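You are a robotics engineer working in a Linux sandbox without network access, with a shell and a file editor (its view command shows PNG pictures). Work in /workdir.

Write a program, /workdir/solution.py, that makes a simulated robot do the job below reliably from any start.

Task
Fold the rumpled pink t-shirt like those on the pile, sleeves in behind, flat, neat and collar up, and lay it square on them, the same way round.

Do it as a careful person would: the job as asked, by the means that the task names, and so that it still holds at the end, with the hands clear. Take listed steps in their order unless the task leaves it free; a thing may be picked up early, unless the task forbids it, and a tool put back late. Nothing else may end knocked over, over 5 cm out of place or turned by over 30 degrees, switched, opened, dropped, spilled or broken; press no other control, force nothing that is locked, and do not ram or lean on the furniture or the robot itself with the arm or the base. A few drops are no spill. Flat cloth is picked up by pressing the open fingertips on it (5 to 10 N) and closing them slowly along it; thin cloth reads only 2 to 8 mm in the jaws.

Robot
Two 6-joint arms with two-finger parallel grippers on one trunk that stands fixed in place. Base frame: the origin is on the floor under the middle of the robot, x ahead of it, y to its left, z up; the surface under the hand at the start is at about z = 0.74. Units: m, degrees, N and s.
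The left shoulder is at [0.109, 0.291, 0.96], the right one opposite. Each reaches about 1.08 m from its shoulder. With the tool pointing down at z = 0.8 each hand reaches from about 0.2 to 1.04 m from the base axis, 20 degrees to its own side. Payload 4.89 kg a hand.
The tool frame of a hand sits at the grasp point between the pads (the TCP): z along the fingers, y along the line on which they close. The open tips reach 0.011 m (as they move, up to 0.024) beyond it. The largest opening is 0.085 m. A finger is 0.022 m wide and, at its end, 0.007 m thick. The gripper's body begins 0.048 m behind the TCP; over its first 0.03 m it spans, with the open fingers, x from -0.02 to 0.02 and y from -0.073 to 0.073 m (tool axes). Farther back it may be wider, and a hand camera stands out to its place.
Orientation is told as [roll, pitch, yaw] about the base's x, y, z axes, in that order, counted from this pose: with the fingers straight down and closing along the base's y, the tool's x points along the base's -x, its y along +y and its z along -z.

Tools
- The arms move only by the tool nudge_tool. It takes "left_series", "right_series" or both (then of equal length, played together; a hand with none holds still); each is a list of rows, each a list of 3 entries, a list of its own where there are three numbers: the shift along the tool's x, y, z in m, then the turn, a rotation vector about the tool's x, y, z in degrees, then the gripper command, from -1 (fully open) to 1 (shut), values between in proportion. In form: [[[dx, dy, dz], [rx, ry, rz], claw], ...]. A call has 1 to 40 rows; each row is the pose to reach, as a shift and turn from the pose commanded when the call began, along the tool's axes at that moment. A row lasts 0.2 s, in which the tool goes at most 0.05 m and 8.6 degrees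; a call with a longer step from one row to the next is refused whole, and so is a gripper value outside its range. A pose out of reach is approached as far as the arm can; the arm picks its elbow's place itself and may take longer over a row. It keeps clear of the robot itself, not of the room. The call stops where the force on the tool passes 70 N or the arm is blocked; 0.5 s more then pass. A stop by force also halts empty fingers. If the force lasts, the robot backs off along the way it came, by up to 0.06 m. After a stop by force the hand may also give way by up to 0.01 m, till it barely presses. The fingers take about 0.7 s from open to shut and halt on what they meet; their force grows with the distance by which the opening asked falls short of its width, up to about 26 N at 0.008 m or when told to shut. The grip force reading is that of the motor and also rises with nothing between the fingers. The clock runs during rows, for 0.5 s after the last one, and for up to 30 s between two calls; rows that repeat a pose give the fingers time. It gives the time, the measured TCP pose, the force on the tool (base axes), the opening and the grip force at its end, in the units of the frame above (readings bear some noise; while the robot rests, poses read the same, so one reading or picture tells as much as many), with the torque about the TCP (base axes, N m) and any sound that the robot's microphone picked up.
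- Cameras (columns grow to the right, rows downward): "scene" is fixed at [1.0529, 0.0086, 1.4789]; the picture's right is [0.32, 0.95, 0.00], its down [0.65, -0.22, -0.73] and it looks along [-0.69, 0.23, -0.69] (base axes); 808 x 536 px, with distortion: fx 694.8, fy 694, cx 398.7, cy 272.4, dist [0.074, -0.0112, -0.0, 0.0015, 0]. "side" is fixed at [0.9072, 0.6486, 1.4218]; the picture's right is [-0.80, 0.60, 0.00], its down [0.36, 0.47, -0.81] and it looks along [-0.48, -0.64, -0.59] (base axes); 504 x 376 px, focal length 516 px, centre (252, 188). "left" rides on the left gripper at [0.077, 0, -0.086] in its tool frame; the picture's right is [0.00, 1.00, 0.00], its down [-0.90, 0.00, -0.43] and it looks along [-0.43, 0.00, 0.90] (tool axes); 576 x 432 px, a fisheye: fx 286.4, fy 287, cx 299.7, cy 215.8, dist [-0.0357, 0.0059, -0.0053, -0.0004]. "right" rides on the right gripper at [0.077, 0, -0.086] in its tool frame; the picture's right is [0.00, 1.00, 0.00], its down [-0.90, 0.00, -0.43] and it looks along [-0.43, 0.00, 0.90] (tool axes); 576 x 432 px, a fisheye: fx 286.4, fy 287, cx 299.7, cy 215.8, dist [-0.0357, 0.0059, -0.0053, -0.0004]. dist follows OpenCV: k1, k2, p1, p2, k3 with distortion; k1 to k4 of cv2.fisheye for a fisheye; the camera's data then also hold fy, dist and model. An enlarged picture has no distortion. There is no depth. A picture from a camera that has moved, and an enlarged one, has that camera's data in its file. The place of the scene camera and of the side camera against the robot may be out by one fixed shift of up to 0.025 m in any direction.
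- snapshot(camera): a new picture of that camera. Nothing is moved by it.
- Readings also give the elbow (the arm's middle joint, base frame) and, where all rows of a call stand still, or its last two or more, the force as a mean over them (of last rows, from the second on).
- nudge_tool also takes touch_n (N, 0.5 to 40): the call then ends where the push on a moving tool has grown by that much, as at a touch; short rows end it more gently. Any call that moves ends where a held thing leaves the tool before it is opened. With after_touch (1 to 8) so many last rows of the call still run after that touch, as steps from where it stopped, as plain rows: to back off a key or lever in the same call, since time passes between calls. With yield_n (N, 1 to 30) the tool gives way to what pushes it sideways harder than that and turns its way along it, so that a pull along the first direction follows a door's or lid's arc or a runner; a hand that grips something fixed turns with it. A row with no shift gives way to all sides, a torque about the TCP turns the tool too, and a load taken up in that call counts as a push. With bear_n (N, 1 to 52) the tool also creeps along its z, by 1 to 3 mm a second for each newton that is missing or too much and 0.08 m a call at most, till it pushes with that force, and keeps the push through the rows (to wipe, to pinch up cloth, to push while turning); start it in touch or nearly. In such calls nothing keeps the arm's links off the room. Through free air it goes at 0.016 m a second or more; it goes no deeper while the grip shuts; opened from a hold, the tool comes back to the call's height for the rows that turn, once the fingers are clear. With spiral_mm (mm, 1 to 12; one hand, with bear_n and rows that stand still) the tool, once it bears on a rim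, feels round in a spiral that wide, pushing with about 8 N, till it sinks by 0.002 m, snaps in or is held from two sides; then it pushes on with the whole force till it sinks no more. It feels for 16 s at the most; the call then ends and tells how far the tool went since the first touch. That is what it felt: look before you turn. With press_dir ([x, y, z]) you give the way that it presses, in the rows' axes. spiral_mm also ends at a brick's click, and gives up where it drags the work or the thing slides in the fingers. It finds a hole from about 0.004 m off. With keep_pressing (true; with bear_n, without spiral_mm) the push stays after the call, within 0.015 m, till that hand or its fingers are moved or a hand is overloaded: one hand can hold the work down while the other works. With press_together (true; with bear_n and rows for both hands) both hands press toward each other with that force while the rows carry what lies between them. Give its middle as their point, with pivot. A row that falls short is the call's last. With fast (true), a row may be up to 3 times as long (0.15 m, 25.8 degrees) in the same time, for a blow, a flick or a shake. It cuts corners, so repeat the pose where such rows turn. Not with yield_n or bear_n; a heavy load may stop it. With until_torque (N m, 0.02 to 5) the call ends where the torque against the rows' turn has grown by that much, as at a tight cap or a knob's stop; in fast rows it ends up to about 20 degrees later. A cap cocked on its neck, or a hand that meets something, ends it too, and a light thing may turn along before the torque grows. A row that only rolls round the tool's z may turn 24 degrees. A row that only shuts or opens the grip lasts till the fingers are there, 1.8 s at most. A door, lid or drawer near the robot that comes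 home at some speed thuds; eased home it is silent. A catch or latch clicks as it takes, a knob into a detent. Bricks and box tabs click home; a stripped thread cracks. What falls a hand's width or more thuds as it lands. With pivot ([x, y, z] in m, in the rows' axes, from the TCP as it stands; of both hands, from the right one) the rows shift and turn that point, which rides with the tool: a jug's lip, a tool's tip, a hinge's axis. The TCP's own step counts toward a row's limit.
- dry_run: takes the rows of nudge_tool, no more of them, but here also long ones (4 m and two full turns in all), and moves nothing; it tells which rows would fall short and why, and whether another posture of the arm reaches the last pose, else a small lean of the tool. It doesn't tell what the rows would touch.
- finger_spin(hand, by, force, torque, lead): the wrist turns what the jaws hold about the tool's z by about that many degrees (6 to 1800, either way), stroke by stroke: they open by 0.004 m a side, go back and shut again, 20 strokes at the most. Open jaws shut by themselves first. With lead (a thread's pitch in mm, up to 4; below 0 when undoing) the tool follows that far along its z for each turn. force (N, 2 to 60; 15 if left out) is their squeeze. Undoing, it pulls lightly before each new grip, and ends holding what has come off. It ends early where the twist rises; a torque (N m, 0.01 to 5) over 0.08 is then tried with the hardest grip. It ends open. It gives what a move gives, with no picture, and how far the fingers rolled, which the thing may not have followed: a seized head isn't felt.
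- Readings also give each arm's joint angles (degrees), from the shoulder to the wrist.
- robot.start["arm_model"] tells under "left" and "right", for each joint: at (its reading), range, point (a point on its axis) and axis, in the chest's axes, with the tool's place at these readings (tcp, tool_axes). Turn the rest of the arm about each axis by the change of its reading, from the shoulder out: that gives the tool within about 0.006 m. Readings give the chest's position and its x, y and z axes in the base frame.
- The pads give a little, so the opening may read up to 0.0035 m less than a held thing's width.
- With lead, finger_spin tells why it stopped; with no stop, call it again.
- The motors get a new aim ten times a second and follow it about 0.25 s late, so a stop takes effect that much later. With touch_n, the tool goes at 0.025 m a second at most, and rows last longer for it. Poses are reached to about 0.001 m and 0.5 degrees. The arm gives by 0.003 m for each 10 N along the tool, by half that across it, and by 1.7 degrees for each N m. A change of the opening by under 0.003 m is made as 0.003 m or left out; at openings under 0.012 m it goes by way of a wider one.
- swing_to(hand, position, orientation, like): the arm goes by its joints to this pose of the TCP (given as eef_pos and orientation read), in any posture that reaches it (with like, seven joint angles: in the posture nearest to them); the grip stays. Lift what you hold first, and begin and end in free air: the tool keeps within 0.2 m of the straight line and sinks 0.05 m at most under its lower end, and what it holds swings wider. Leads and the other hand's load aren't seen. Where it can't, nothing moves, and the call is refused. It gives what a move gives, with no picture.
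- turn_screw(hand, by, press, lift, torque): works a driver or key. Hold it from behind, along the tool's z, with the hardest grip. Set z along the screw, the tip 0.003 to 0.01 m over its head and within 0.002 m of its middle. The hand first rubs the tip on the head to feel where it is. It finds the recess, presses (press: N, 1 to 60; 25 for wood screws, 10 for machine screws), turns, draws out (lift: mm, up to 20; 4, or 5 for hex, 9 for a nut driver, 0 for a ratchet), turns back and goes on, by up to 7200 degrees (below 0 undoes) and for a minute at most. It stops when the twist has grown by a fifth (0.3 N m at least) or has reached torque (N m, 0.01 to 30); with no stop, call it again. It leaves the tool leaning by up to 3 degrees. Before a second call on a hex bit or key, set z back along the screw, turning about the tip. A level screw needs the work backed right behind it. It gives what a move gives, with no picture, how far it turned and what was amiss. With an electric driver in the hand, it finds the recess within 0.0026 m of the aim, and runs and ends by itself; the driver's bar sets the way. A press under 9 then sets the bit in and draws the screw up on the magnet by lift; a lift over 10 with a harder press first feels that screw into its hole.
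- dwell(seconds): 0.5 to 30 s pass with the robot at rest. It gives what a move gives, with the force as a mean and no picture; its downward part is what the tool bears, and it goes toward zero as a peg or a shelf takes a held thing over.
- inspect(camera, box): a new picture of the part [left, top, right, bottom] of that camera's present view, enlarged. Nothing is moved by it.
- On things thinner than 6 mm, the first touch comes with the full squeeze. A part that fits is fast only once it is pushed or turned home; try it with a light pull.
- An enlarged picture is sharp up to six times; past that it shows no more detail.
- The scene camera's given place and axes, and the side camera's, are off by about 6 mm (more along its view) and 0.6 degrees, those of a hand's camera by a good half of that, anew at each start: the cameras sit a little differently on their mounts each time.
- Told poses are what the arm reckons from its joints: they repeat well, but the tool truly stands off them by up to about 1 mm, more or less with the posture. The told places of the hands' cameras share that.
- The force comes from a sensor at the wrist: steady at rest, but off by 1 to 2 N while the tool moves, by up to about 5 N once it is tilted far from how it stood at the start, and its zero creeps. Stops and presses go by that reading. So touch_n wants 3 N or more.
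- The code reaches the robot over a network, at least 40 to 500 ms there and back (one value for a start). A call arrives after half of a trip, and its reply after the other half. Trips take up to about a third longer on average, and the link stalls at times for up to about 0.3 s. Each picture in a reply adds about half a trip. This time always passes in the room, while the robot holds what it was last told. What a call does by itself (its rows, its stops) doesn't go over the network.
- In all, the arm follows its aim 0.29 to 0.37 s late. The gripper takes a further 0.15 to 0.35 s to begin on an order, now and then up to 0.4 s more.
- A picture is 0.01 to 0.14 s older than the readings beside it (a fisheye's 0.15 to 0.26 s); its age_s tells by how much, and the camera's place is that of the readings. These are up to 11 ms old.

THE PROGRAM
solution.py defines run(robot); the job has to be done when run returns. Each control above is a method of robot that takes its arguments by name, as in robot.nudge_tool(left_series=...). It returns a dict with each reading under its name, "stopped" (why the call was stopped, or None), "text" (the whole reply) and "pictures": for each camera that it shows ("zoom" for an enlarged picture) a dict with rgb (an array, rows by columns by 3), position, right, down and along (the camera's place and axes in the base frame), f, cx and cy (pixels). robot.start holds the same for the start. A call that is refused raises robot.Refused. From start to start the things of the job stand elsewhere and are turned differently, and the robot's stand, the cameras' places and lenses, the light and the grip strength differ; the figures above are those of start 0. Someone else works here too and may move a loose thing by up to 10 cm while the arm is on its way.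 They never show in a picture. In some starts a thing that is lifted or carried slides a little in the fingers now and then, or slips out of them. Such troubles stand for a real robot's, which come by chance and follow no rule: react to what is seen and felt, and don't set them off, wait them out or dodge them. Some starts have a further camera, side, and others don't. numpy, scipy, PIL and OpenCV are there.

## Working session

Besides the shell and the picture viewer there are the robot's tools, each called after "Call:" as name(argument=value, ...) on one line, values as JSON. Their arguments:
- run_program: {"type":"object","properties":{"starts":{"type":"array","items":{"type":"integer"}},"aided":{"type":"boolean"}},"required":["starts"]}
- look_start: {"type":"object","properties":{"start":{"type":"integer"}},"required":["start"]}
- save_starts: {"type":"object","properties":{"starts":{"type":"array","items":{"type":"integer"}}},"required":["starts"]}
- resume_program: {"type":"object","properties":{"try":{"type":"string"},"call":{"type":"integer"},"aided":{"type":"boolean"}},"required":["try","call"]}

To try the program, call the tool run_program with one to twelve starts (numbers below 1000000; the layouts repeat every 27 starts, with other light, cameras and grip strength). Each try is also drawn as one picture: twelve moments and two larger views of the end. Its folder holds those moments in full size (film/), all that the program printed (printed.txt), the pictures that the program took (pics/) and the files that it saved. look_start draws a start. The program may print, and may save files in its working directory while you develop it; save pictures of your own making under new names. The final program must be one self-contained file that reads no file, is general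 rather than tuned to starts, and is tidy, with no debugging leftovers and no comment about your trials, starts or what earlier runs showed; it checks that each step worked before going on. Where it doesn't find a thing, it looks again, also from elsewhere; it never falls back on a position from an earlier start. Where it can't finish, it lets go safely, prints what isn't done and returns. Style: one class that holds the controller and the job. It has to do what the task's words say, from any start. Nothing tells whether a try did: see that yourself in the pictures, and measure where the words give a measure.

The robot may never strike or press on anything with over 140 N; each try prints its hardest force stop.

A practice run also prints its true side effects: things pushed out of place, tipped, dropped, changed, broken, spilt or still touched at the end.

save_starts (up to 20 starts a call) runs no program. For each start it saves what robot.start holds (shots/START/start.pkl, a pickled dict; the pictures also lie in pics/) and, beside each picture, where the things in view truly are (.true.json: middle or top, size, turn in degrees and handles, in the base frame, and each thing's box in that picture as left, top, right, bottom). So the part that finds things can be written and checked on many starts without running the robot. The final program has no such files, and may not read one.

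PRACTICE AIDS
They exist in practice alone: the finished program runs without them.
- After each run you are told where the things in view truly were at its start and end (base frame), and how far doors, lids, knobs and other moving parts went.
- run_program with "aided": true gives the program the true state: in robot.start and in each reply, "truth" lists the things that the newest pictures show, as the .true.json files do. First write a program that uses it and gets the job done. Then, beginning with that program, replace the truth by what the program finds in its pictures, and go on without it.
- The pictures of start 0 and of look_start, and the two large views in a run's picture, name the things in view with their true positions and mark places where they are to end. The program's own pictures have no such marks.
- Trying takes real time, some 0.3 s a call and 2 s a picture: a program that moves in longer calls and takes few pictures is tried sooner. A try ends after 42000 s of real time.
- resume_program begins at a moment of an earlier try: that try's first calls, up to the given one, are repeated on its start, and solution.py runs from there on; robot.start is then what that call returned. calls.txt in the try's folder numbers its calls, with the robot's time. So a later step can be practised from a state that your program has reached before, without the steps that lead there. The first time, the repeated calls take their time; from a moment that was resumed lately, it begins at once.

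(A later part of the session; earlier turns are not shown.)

View /workdir/pics/a.png

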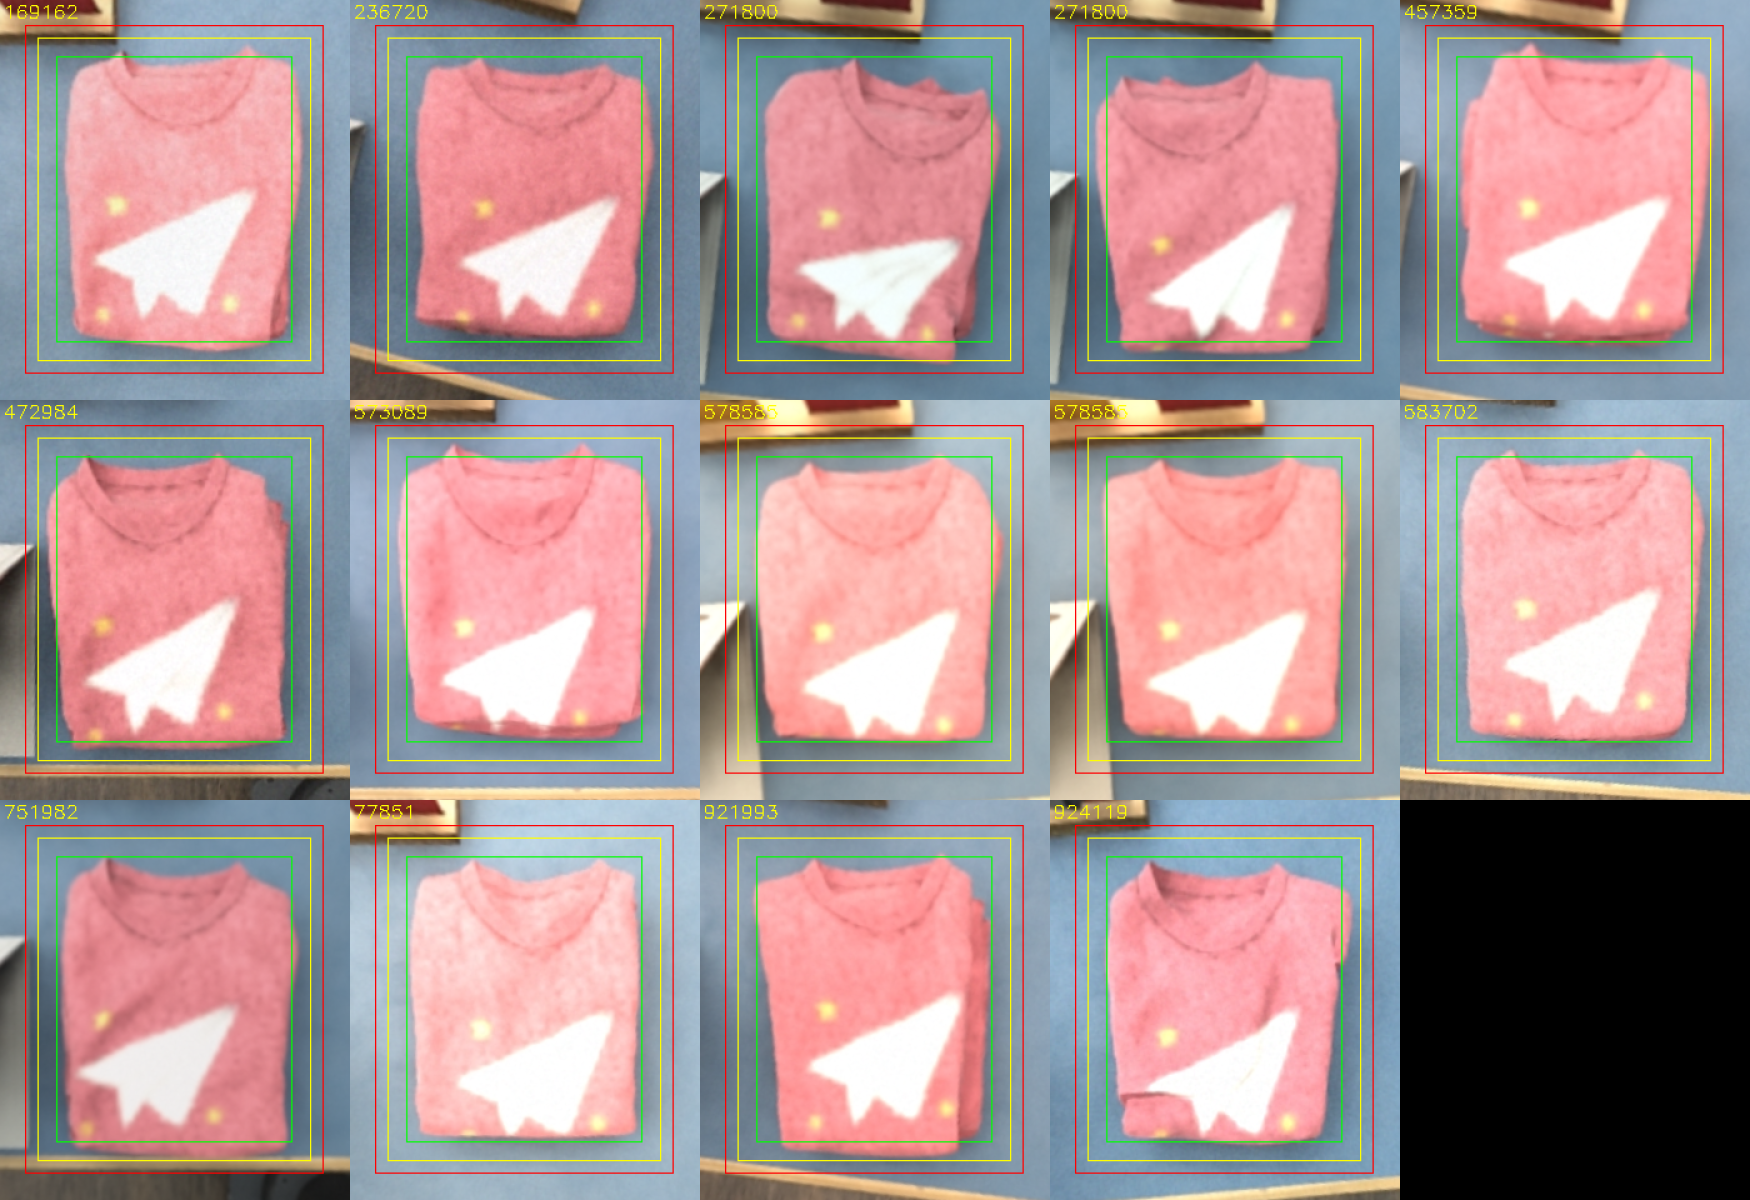

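```bash
cd /workdir && cmp solution.py dev/final_030.py && echo same && wc -l solution.py && ls runs | tail -15 && cat dev/fin3.py
```

```text
same
1313 solution.py
029_start731024
029_start761488
029_start861114
030_start169162
030_start236720
030_start271800
030_start457359
030_start472984
030_start573089
030_start578585
030_start583702
030_start751982
030_start77851
030_start921993
030_start924119
"""Final piles of runs of the final build, in the frame of the pile as seen before."""
import sys,glob,json,numpy as np,cv2; sys.path.insert(0,'/workdir/dev'); from mont import mont; from stages import m
def load(f):
    p=json.load(open(f)); p={k:np.array(v) if isinstance(v,list) else v for k,v in p.items()}; p['position']=p['position']-[0,0,.74]; p['rgb']=cv2.imread(f[:-4]+'png')[...,::-1].copy(); return p
ims=[]
for r in sys.argv[1:]:
    n=int(r.split('start')[1]); T=[t for f in glob.glob('shots/%d/pics/*.true.json'%(n%27)) for t in json.load(open(f))['things'] if t['name'].startswith('folded') and t['centre'][2]>.76][0]; pc=complex(*T['centre'][:2])
    P=[load(f) for f in sorted(glob.glob(r+'/pics/*_left.json'))]; P=[p for p in P[1:] if abs(p['position'][2]-.42)<.03]; I=[i for i in range(1,len(P)-1) if m.dot(m.plane(P[i]['right']),m.plane(P[i-1]['right']))<-.2 and m.dot(m.plane(P[i]['right']),m.plane(P[i+1]['right']))<-.2]
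    for k in [i-1 for i in I]:
        b=m.read_pile(P[k],pc,.042); a=m.read_pile(P[k+2],pc,.068); g=m.make_grid(-.16-.14j,.16+.14j,.001)
        ways=b.axis*np.array([1,1j,-1,-1j])
        print(n,'beyond far/left/near/right',[round(1000*(m.dot(a.ring,w).max()-m.dot(b.ring,w).max())) for w in ways],'print shift',np.round(1000*(a.print.mean()-b.print.mean())/b.axis))
        im=m.top_view(P[k+2],b.middle+b.axis*(g.at+.004),.055).copy()
        for e,col in ((0,(0,255,0)),(15,(255,255,0)),(25,(255,0,0))): cv2.rectangle(im,(140-94-e,160-114-e),(140+94+e,160+114+e),col,1)
        im=im[::-1,::-1,::-1].copy(); cv2.putText(im,str(n),(2,14),0,.5,(0,255,255)); ims.append(im)
mont([ims[i:i+5] for i in range(0,len(ims),5)],'/workdir/pics/a.png',400)
```

```bash
cd /workdir && sed -n 1,420p solution.py
```

```text
"""Spreads a rumpled t-shirt, folds it and lays it on the pile of folded ones.

The shirt is strung out from hand to hand until it is held by two corners, then lifted by its shoulders and
by its hem until it lies flat, face down, with its collar toward the robot. Both sides are folded in, the hem
is folded up to the collar, and the packet is turned over onto the pile with both hands.

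Work is done in the table's frame: u runs away from the robot, v to the left, both from the near right corner.
Points and directions on the table are complex numbers u + iv. The pose of a hand is a row of seven numbers:
u and v of the middle of its fingertips, their height over the table, yaw, pitch, roll and the opening.
"""
from contextlib import suppress
from itertools import product
from types import SimpleNamespace

import cv2
import numpy as np
from scipy import linalg, ndimage
from scipy.spatial.transform import Rotation

LEFT, RIGHT = BOTH = (0, 1)
NAMES = ("left", "right")
SIDE = (1, -1)
DOWN = np.diag([-1.0, 1.0, -1.0])
CAMERA = np.array([0.077, 0.0, -0.086])
OPEN = 0.085
REACH = 1.105
TIME_LIMIT, ATTEMPT_TIME = 900.0, 280.0
TROUBLES = (RuntimeError, ValueError, IndexError)

# How far each number of a pose may give way to keep the arms in reach and clear of things.
FREE = np.array([0.05, 0.05, 0.05, 40, 25, 25])
AIMED = np.array([0.02, 0.02, 0.01, 5, 3, 5])
HELD = np.array([0.002, 0.002, 0.001, 25, 20, 20])
CARRIED = np.array([0.002, 0.002, 0.001, 10, 8, 30])
PINCH = np.array([0.0003, 0.0003, 0.0001, 18, 20, 5])
CLOSING = np.array([0.0001, 0.0001, 0.00005, 0.1, 5, 0.1])
FIXED = np.array([0.0001, 0.0001, 0.00005, 0.1, 0.1, 0.1])

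# Half of the shirt's pattern: across from its middle (real), up from its hem (imaginary).
HEM, ARMPIT, CUFF, TIP = 0.152 + 0j, 0.152 + 0.252j, 0.196 + 0.236j, 0.243 + 0.314j
SHOULDER, COLLAR, NECK = 0.145 + 0.380j, 0.054 + 0.428j, 0.415j
MIDDLE, PRINT = 0.22j, 0.25j
FULL_LENGTH, FOLDED_WIDTH, FOLDED_LENGTH = 0.432, 0.186, 0.226
# The side creases taper toward the hem, which lies underneath and must not peep out.
HEM_CREASE, TOP_CREASE = 0.077 + 0j, 0.089 + 0.35j


def along(angle):
    return np.exp(1j * np.radians(angle))


def bearing(z):
    return np.degrees(np.angle(z))


def unit(z):
    return z / max(abs(z), 1e-9)


def dot(a, b):
    return np.real(a * np.conj(b))


def wrap(angle, period=360.0):
    return (angle + period / 2) % period - period / 2


def plane(p):
    return p[..., 0] + 1j * p[..., 1]


def raised(z, height):
    return np.stack(np.broadcast_arrays(np.real(z), np.imag(z), height), -1)


def mirrored(z, side):
    return side * np.real(z) + 1j * np.imag(z)


def extreme(points, direction):
    return points[np.argmax(dot(points, direction))]


def nearest(points, point):
    return points[np.argmin(abs(points - point))]


def slant(points):
    """The direction in which points lie drawn out, and how strongly they do, from 0 to 1."""
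    squares = (points - points.mean()) ** 2
    return bearing(squares.sum()) / 2, abs(squares.sum()) / abs(squares).sum()


def resample(ring, count):
    ring = np.r_[ring, ring[:1]]
    run = np.r_[0, np.cumsum(abs(np.diff(ring)))]
    return np.interp(np.linspace(0, run[-1], count, endpoint=False), run, ring)


# ---- The arms

def tip_length(opening):
    """How far the fingertips stand out beyond the TCP."""
    return 0.011 + 0.057 * (np.sqrt(1 - (opening / 0.114 - 0.1045) ** 2) - 0.766)


def tool_pose(q):
    """TCP position and tool axes of poses."""
    angles = q[..., [3, 5, 4]].reshape(-1, 3) * [1, 1, -1]
    axes = (Rotation.from_euler("ZXY", angles, degrees=True).as_matrix() @ DOWN).reshape(q.shape[:-1] + (3, 3))
    p = q[..., :3] - tip_length(q[..., 6:]) * axes[..., 2]
    p[..., 2] += 0.011 * abs(axes[..., 2, 0]) + (q[..., 6] / 2 + 0.007) * abs(axes[..., 2, 1])
    return p, axes


def arm_model(side, shoulder, q):
    """Balls that fill the arm at these poses (fingers first), their radii, and the room left in its joints."""
    def chain(a, b, count):
        return a[..., None, :] + np.linspace(0, 1, count)[:, None] * (b - a)[..., None, :]

    p, axes = tool_pose(q)
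    x, y, z = np.moveaxis(axes, -1, 0)
    wrist = p - 0.242 * z
    out = plane(wrist - shoulder)
    heading = np.angle(out) + side * np.arcsin(0.134 / np.maximum(abs(out), 0.135))
    ahead, across = raised(np.exp(1j * heading), 0.0), raised(1j * np.exp(1j * heading), 0.0)
    link = np.cross(z, across)
    bend = np.linalg.norm(link, axis=-1)
    link /= bend[..., None] + 1e-9
    outer = wrist - 0.1 * link
    inner = outer + 0.134 * side * across
    span = np.linalg.norm(inner - shoulder, axis=-1, keepdims=True)
    line = (inner - shoulder) / span
    part = (span ** 2 + 0.425 ** 2 - 0.392 ** 2) / (2 * span)
    elbow = shoulder + part * line + np.sqrt(np.maximum(0.425 ** 2 - part ** 2, 1e-4)) * np.cross(line, across)
    twist = np.degrees(heading) - q[..., 3]
    twist += wrap(np.degrees(np.arctan2((y * link).sum(-1), -(x * link).sum(-1))) - twist)
    half, inward = q[..., 6:] / 2, -side * across
    tips, knuckles = p + (tip_length(2 * half) - 0.012) * z, p - 0.058 * z
    parts = [(tips - half * y, tips + half * y, 2, 0.012),
             (p - 0.015 * z - (half + 0.012) * y, p - 0.015 * z + (half + 0.012) * y, 2, 0.016),
             (knuckles - (0.04 + half / 4) * y, knuckles + (0.04 + half / 4) * y, 2, 0.022),
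             (p + 0.079 * x - 0.098 * z, p + 0.045 * x - 0.115 * z, 2, 0.024),
             (p - 0.036 * x - 0.072 * z, p - 0.036 * x - 0.1 * z, 2, 0.021),
             (p - 0.09 * z, wrist - 0.04 * z, 6, 0.042),
             (wrist - 0.05 * link, outer - 0.04 * link, 3, 0.042),
             (outer - 0.045 * inward, inner - 0.03 * inward, 4, 0.042),
             (0.87 * inner + 0.13 * elbow, 0.13 * inner + 0.87 * elbow, 7, 0.055),
             (elbow - 0.02 * inward, elbow + 0.16 * inward, 3, 0.076),
             (shoulder + 0.138 * inward, 0.15 * shoulder + 0.85 * elbow + 0.138 * inward, 6, 0.081)]
    balls = np.concatenate([chain(a, b, count) for a, b, count, _ in parts], -2)
    radii = np.concatenate([np.full(count, radius) for _, _, count, radius in parts])
    joints = [0.812 - span[..., 0], span[..., 0] - 0.16, ((inner - shoulder) * ahead).sum(-1) - 0.04,
              0.002 * (170 - abs(twist)), 0.1 * (bend - 0.35)]
    return balls, radii, joints


def least(gaps):
    """A smooth minimum over the last axis."""
    low = gaps.min(-1)
    return low - 0.002 * np.log(np.exp(np.maximum((low[..., None] - gaps) / 0.002, -20)).sum(-1))


def gap_between(a, a_radii, b, b_radii):
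    squares = (a * a).sum(-1)[..., None] + (b * b).sum(-1)[..., None, :] - 2 * a @ np.swapaxes(b, -1, -2)
    return least((np.sqrt(np.maximum(squares, 1e-9)) - b_radii).min(-1) - a_radii)


def gap_to_box(balls, radii, low, high, height):
    beyond = np.maximum(raised(low, -1.0) - balls, balls - raised(high, height))
    return least(np.linalg.norm(np.maximum(beyond, 0), axis=-1) + np.minimum(beyond.max(-1), 0) - radii)


# ---- Pictures

def make_grid(low, high, cell):
    u, v = np.mgrid[low.real:high.real:cell, low.imag:high.imag:cell]
    return SimpleNamespace(low=low, cell=cell, at=u + 1j * v)


def fill(grid, polygon):
    z = (polygon - grid.low) * 16 / grid.cell
    mask = np.zeros(grid.at.shape, "u1")
    return cv2.fillPoly(mask, [np.round(np.c_[z.imag, z.real]).astype("i4")], 1, shift=4) > 0


def lookup(grid, field, z):
    i = np.clip(((z.real - grid.low.real) / grid.cell + 0.5).astype("i4"), 0, field.shape[0] - 1)
    j = np.clip(((z.imag - grid.low.imag) / grid.cell + 0.5).astype("i4"), 0, field.shape[1] - 1)
    return field[i, j]


def outline(grid, mask):
    ring = max(cv2.findContours(mask.astype("u1"), cv2.RETR_EXTERNAL, cv2.CHAIN_APPROX_NONE)[0], key=len)
    return grid.at[ring[:, 0, 1], ring[:, 0, 0]]


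def hull(points):
    return plane(cv2.convexHull(np.c_[points.real, points.imag].astype("f4"))[:, 0].astype(float))


def outside(grid, mask):
    return (ndimage.distance_transform_edt(~mask) * grid.cell).astype("f4")


def morph(mask, operation, radius):
    disc = cv2.getStructuringElement(cv2.MORPH_ELLIPSE, (2 * radius + 1, 2 * radius + 1))
    return cv2.morphologyEx(mask.astype("u1"), operation, disc) > 0


def opened(mask, radius):
    return morph(mask, cv2.MORPH_OPEN, radius)


def grown(mask, radius):
    return morph(mask, cv2.MORPH_DILATE, radius)


def shrunk(mask, radius):
    return morph(mask, cv2.MORPH_ERODE, radius)


def solid(mask, radius):
    return ndimage.binary_fill_holes(opened(morph(mask, cv2.MORPH_CLOSE, radius), radius))


def blobs(mask, smallest):
    """The connected parts of a mask, largest first."""
    labels, _ = ndimage.label(mask)
    sizes = np.bincount(labels.ravel())[1:]
    return [labels == i + 1 for i in np.argsort(-sizes) if sizes[i] >= smallest]


def best_shift(fixed, moved, most):
    """The shift, in cells, that lays one picture best on another."""
    score = cv2.matchTemplate(np.pad(fixed.astype("f4"), most), moved.astype("f4"), cv2.TM_CCORR)
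    shifts = plane(np.moveaxis(np.indices(score.shape), 0, -1) - most)
    return shifts.flat[np.argmax(score - 2 * abs(shifts))]


def top_view(pic, points, height):
    """What the fisheye picture shows at these points of a level plane; black where it shows nothing."""
    ray = raised(points, height) - pic["position"]
    off = ray @ pic["right"] + 1j * (ray @ pic["down"])
    angle = np.arctan2(abs(off), ray @ pic["along"])
    off *= angle * np.polyval([*pic["dist"][::-1], 1.0], angle ** 2) / np.maximum(abs(off), 1e-9)
    cols = np.where(angle < 1.0, pic["cx"] + pic["f"] * off.real, -9.0)
    rows = pic["cy"] + pic["fy"] * off.imag
    return cv2.remap(pic["rgb"], cols.astype("f4"), rows.astype("f4"), cv2.INTER_LINEAR)


def colours(pic, points, height):
    """Masks of the table's blue, the shirts' pink and their print's white."""
    r, g, b = np.moveaxis(cv2.GaussianBlur(top_view(pic, points, height).astype("f4"), (0, 0), 0.7), -1, 0)
    blue = (b - r > 0.05 * b + 2) & (g > r) & (b > 60) & (r > 0.35 * b)
    # The table serves as the measure of the light: the print is lighter and paler, even where it looks bluish or grey.
    table = np.median([r[blue], g[blue], b[blue]], 1) if blue.any() else (150, 175, 200)
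    blue &= (r < 1.35 * table[0]) | (r * table[2] < 1.12 * b * table[0])
    vivid = (r - g > 0.22 * r) | ((r > 200) & (r - g > 12) & (b > g - 8))
    pink = vivid & (r > 70) & (g > 0.3 * r) & (b > 0.86 * g) & (r > b)
    # In warm light the print is tinted too, but far less than the cloth around it.
    if pink.any():
        pink &= (r - g > 0.28 * np.median((r - g)[pink])) | (r < 200)
    white = (np.minimum(np.minimum(r, g), b) > min(185, 1.3 * table[1])) & (b > g - 22) & ~blue & ~pink
    return np.array([blue, pink, white])


def read_pile(pic, guess, top):
    """The pile's outline, its middle, the way its collars point, its print, creases and deep shadows; or None."""
    def darker(share):
        return shade < share * cv2.morphologyEx(shade, cv2.MORPH_CLOSE, np.ones((9, 9)))

    grid = make_grid(guess - 0.28 - 0.28j, guess + 0.28 + 0.28j, 0.002)
    parts = blobs(opened(solid(colours(pic, grid.at, top - 0.014)[1], 2), 4), 6000)
    if not parts:
        return None
    mask = min(parts, key=lambda part: abs(grid.at[part].mean() - guess))
    ring = hull(grid.at[mask])
    (u, v), (a, b), angle = cv2.minAreaRect(np.c_[ring.real, ring.imag].astype("f4"))
    middle, axis = complex(u, v), along(wrap(angle + 90 * (b > a), 180))
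    _, pink, white = colours(pic, grid.at, top)
    patches = blobs(opened(white & fill(grid, ring), 2), 1)
    marks = grid.at[patches[0]] if patches else np.zeros(0, complex)
    if len(marks) > 200 and dot(marks.mean() - middle, axis) > 0.02:
        axis = -axis
    plain = ~grown(opened(~pink, 1), 3)
    shade = cv2.GaussianBlur(top_view(pic, grid.at, top)[..., 1].astype("f4"), (0, 0), 1)
    shadows = grid.at[darker(0.65) & shrunk(mask, 3)]
    shade[~plain] = np.median(shade[plain & mask])
    return SimpleNamespace(ring=ring, middle=middle, axis=axis, print=marks, shadows=shadows,
                           creases=grid.at[darker(0.8) & shrunk(plain, 1) & shrunk(mask, 8)])


def bulge(pile, side):
    """How far a long side of the pile stands out beyond the straight line between its ends."""
    ring = (resample(pile.ring, 400) - pile.middle) / pile.axis
    edge = ring[(side * ring.imag > 0) & (ring.real > -0.075) & (ring.real < 0.085)]
    first, last = extreme(edge, -1), extreme(edge, 1)
    return abs(((edge - first) / unit(last - first)).imag).max()


def rim_at(view, point):
    """The point of the shirt's outline nearest to a point, and the outward direction there."""
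    edge = nearest(view.ring, point)
    return edge, unit(edge - view.cloth[abs(view.cloth - edge) < 0.025].mean())


def corner_at(view, point, outward):
    """The corner of the shirt's outline near a point."""
    edge, _ = rim_at(view, point)
    return rim_at(view, extreme(view.ring[abs(view.ring - edge) < 0.035], outward))


# ---- The shirt's pattern
# A lay tells how the pattern lies on the table: u, v, turn, then a normal's angle and an offset for each fold.

def whole(*half):
    return np.r_[half, mirrored(np.array(half), -1)[::-1]]


def make_pattern():
    grid = make_grid(-0.6 - 0.4j, 0.6 + 0.8j, 0.003)
    off_cloth = outside(grid, fill(grid, whole(HEM, ARMPIT, CUFF, TIP, SHOULDER, COLLAR, NECK)))
    from_armhole = abs(mirrored(grid.at, np.sign(grid.at.real)) - (ARMPIT + SHOULDER) / 2)
    body = resample(whole(HEM, ARMPIT, SHOULDER, COLLAR, NECK), 70)
    sleeves = whole(*resample(np.array([ARMPIT, CUFF, TIP, SHOULDER]), 14)[1:-4])
    weights = np.r_[np.ones(len(body)), np.full(len(sleeves), 0.35)]
    return SimpleNamespace(grid=grid, off_cloth=off_cloth, rim=np.r_[body, sleeves],
                           weights=(weights / weights.sum()).astype("f4"),
                           off_reach=np.minimum(off_cloth, 0.008 + np.maximum(from_armhole - 0.125, 0)).astype("f4"))


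PATTERN = make_pattern()


def creases(lays):
    return [(np.exp(1j * lays[:, k:k + 1]).astype("c8"), lays[:, k + 1:k + 2].astype("f4"))
            for k in range(3, lays.shape[1], 2)]


def laid(lays, points):
    """Where points of the pattern lie on the table."""
    z = (np.asarray(points) - MIDDLE).astype("c8")[None]
    for normal, offset in creases(lays):
        z = z - 2 * normal * np.maximum(dot(z, normal) - offset, 0)
    return z * np.exp(1j * lays[:, 2:3]).astype("c8") + plane(lays).astype("c8")[:, None]


def layers(lays, points):
    """The points of the pattern at points of the table, layer by layer, each with how far it is beyond a fold."""
    z = (points.astype("c8") - plane(lays).astype("c8")[:, None]) * np.exp(-1j * lays[:, 2:3]).astype("c8")
    found = [(z, np.float32(0))]
    for normal, offset in creases(lays)[::-1]:
        unfolded = []
        for z, beyond in found:
            over = dot(z, normal) - offset
            unfolded += [(z, np.maximum(beyond, over)), (z - 2 * normal * over, np.maximum(beyond, over))]
        found = unfolded
    return [(z + np.complex64(MIDDLE), beyond) for z, beyond in found]


def fit_pattern(view, folds):
    """The misfit and the lay with so many folds that explains the shirt's outline best."""
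    def misfit(lays):
        over = np.minimum(lookup(view.grid, off_shirt, laid(lays, PATTERN.rim)), 0.05)
        bare = [np.maximum(lookup(PATTERN.grid, PATTERN.off_reach, z), beyond) for z, beyond in layers(lays, rim)]
        return np.sqrt(over ** 2 @ PATTERN.weights + 2 * (np.minimum(np.min(bare, 0), 0.05) ** 2).mean(1))

    off_shirt, rim = outside(view.grid, view.mask), resample(view.ring, 90)
    rng = np.random.default_rng(folds)
    lays = rng.random(((600, 6000, 14000)[folds], 3 + 2 * folds)) * ([0, 0, 2 * np.pi] + [2 * np.pi, 0.2] * folds)
    z = laid(lays, PATTERN.rim)
    for axis, part in enumerate((np.real, np.imag)):
        lays[:, axis] = (part(rim).max() + part(rim).min() - part(z).max(1) - part(z).min(1)) / 2
    cost = misfit(lays)
    scale = np.array([0.01, 0.01, 0.07] + [0.1, 0.012] * folds)
    for count, rounds, tries, step in ((288, 8, 10, 1.3), (48, 10, 24, 0.7), (12, 14, 40, 0.3)):
        best = np.argsort(cost)[:count]
        lays, cost = lays[best], cost[best]
        for _ in range(rounds):
            nudge = rng.normal(size=(count, tries, len(scale))) * rng.uniform(0.1, 1, (count, tries, 1))
            near = np.concatenate([lays[:, None], lays[:, None] + step * scale * nudge], 1)
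            costs = misfit(near.reshape(-1, len(scale))).reshape(count, -1)
            lays, cost = near[np.arange(count), costs.argmin(1)], costs.min(1)
    return cost.min(), lays[[cost.argmin()]]


def find_handle(view, lay, side, start, end, ideal):
    """The best place to take one half of the shirt along an edge of its pattern."""
    inward = unit(1j * (end - start))
    inward *= np.sign(dot(inward, MIDDLE - start))
    found = []
    for point in np.linspace(start, end, 16):
        spot, inner, nearer = laid(lay, mirrored(point + np.array([0, 0.01 * inward, 0.01 * inward - 0.02]), side))[0]
        edge, out = corner_at(view, spot, rim_at(view, spot)[1]) if point == HEM else rim_at(view, spot)
        foreign = 0.0
        for z, beyond in layers(lay, edge - 0.012 * out + 0.015 * np.array([0, 1, -1, 1j, -1j])):
            there = (lookup(PATTERN.grid, PATTERN.off_cloth, z) < 0.004) & (beyond < 0.004)
            foreign = max(foreign, np.max(abs(z - mirrored(point, side)) * there))
        off = abs(edge - spot) - (0.025 if point == HEM else 0.012)
        cost = abs(point.real - ideal) + 3 * max(0, off) + 3 * max(0, foreign - 0.06)
        cost += min((edge - 0.01 * out).real, (edge - 0.01 * out).imag) < 0
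        found.append(SimpleNamespace(cost=cost, point=mirrored(point, side), edge=edge, out=out,
                                     inward=unit(nearer - inner)))
    return min(found, key=lambda handle: handle.cost)


def flat_frame(view, lay):
    """Origin and across direction of the pattern of a shirt that lies open, and its worst flaw (1 is tolerable)."""
    across = np.exp(1j * lay[0, 2])
    origin = plane(lay)[0] - MIDDLE * across
    ring = (view.ring - origin) / across
    top = ring[(ring.imag > 0.34) & (abs(ring.real) < 0.12)]
    if len(top) < 20:
        return origin, across, np.inf
    profile = np.array([NECK, NECK + 0.03, COLLAR, SHOULDER, TIP])
    shifts = np.arange(-0.03, 0.03, 0.001)
    rise = top.imag - np.interp(abs(top.real - shifts[:, None]), profile.real, profile.imag)
    best = np.argmin(rise.std(1))
    neck = NECK + shifts[best] + 1j * rise[best].mean()
```

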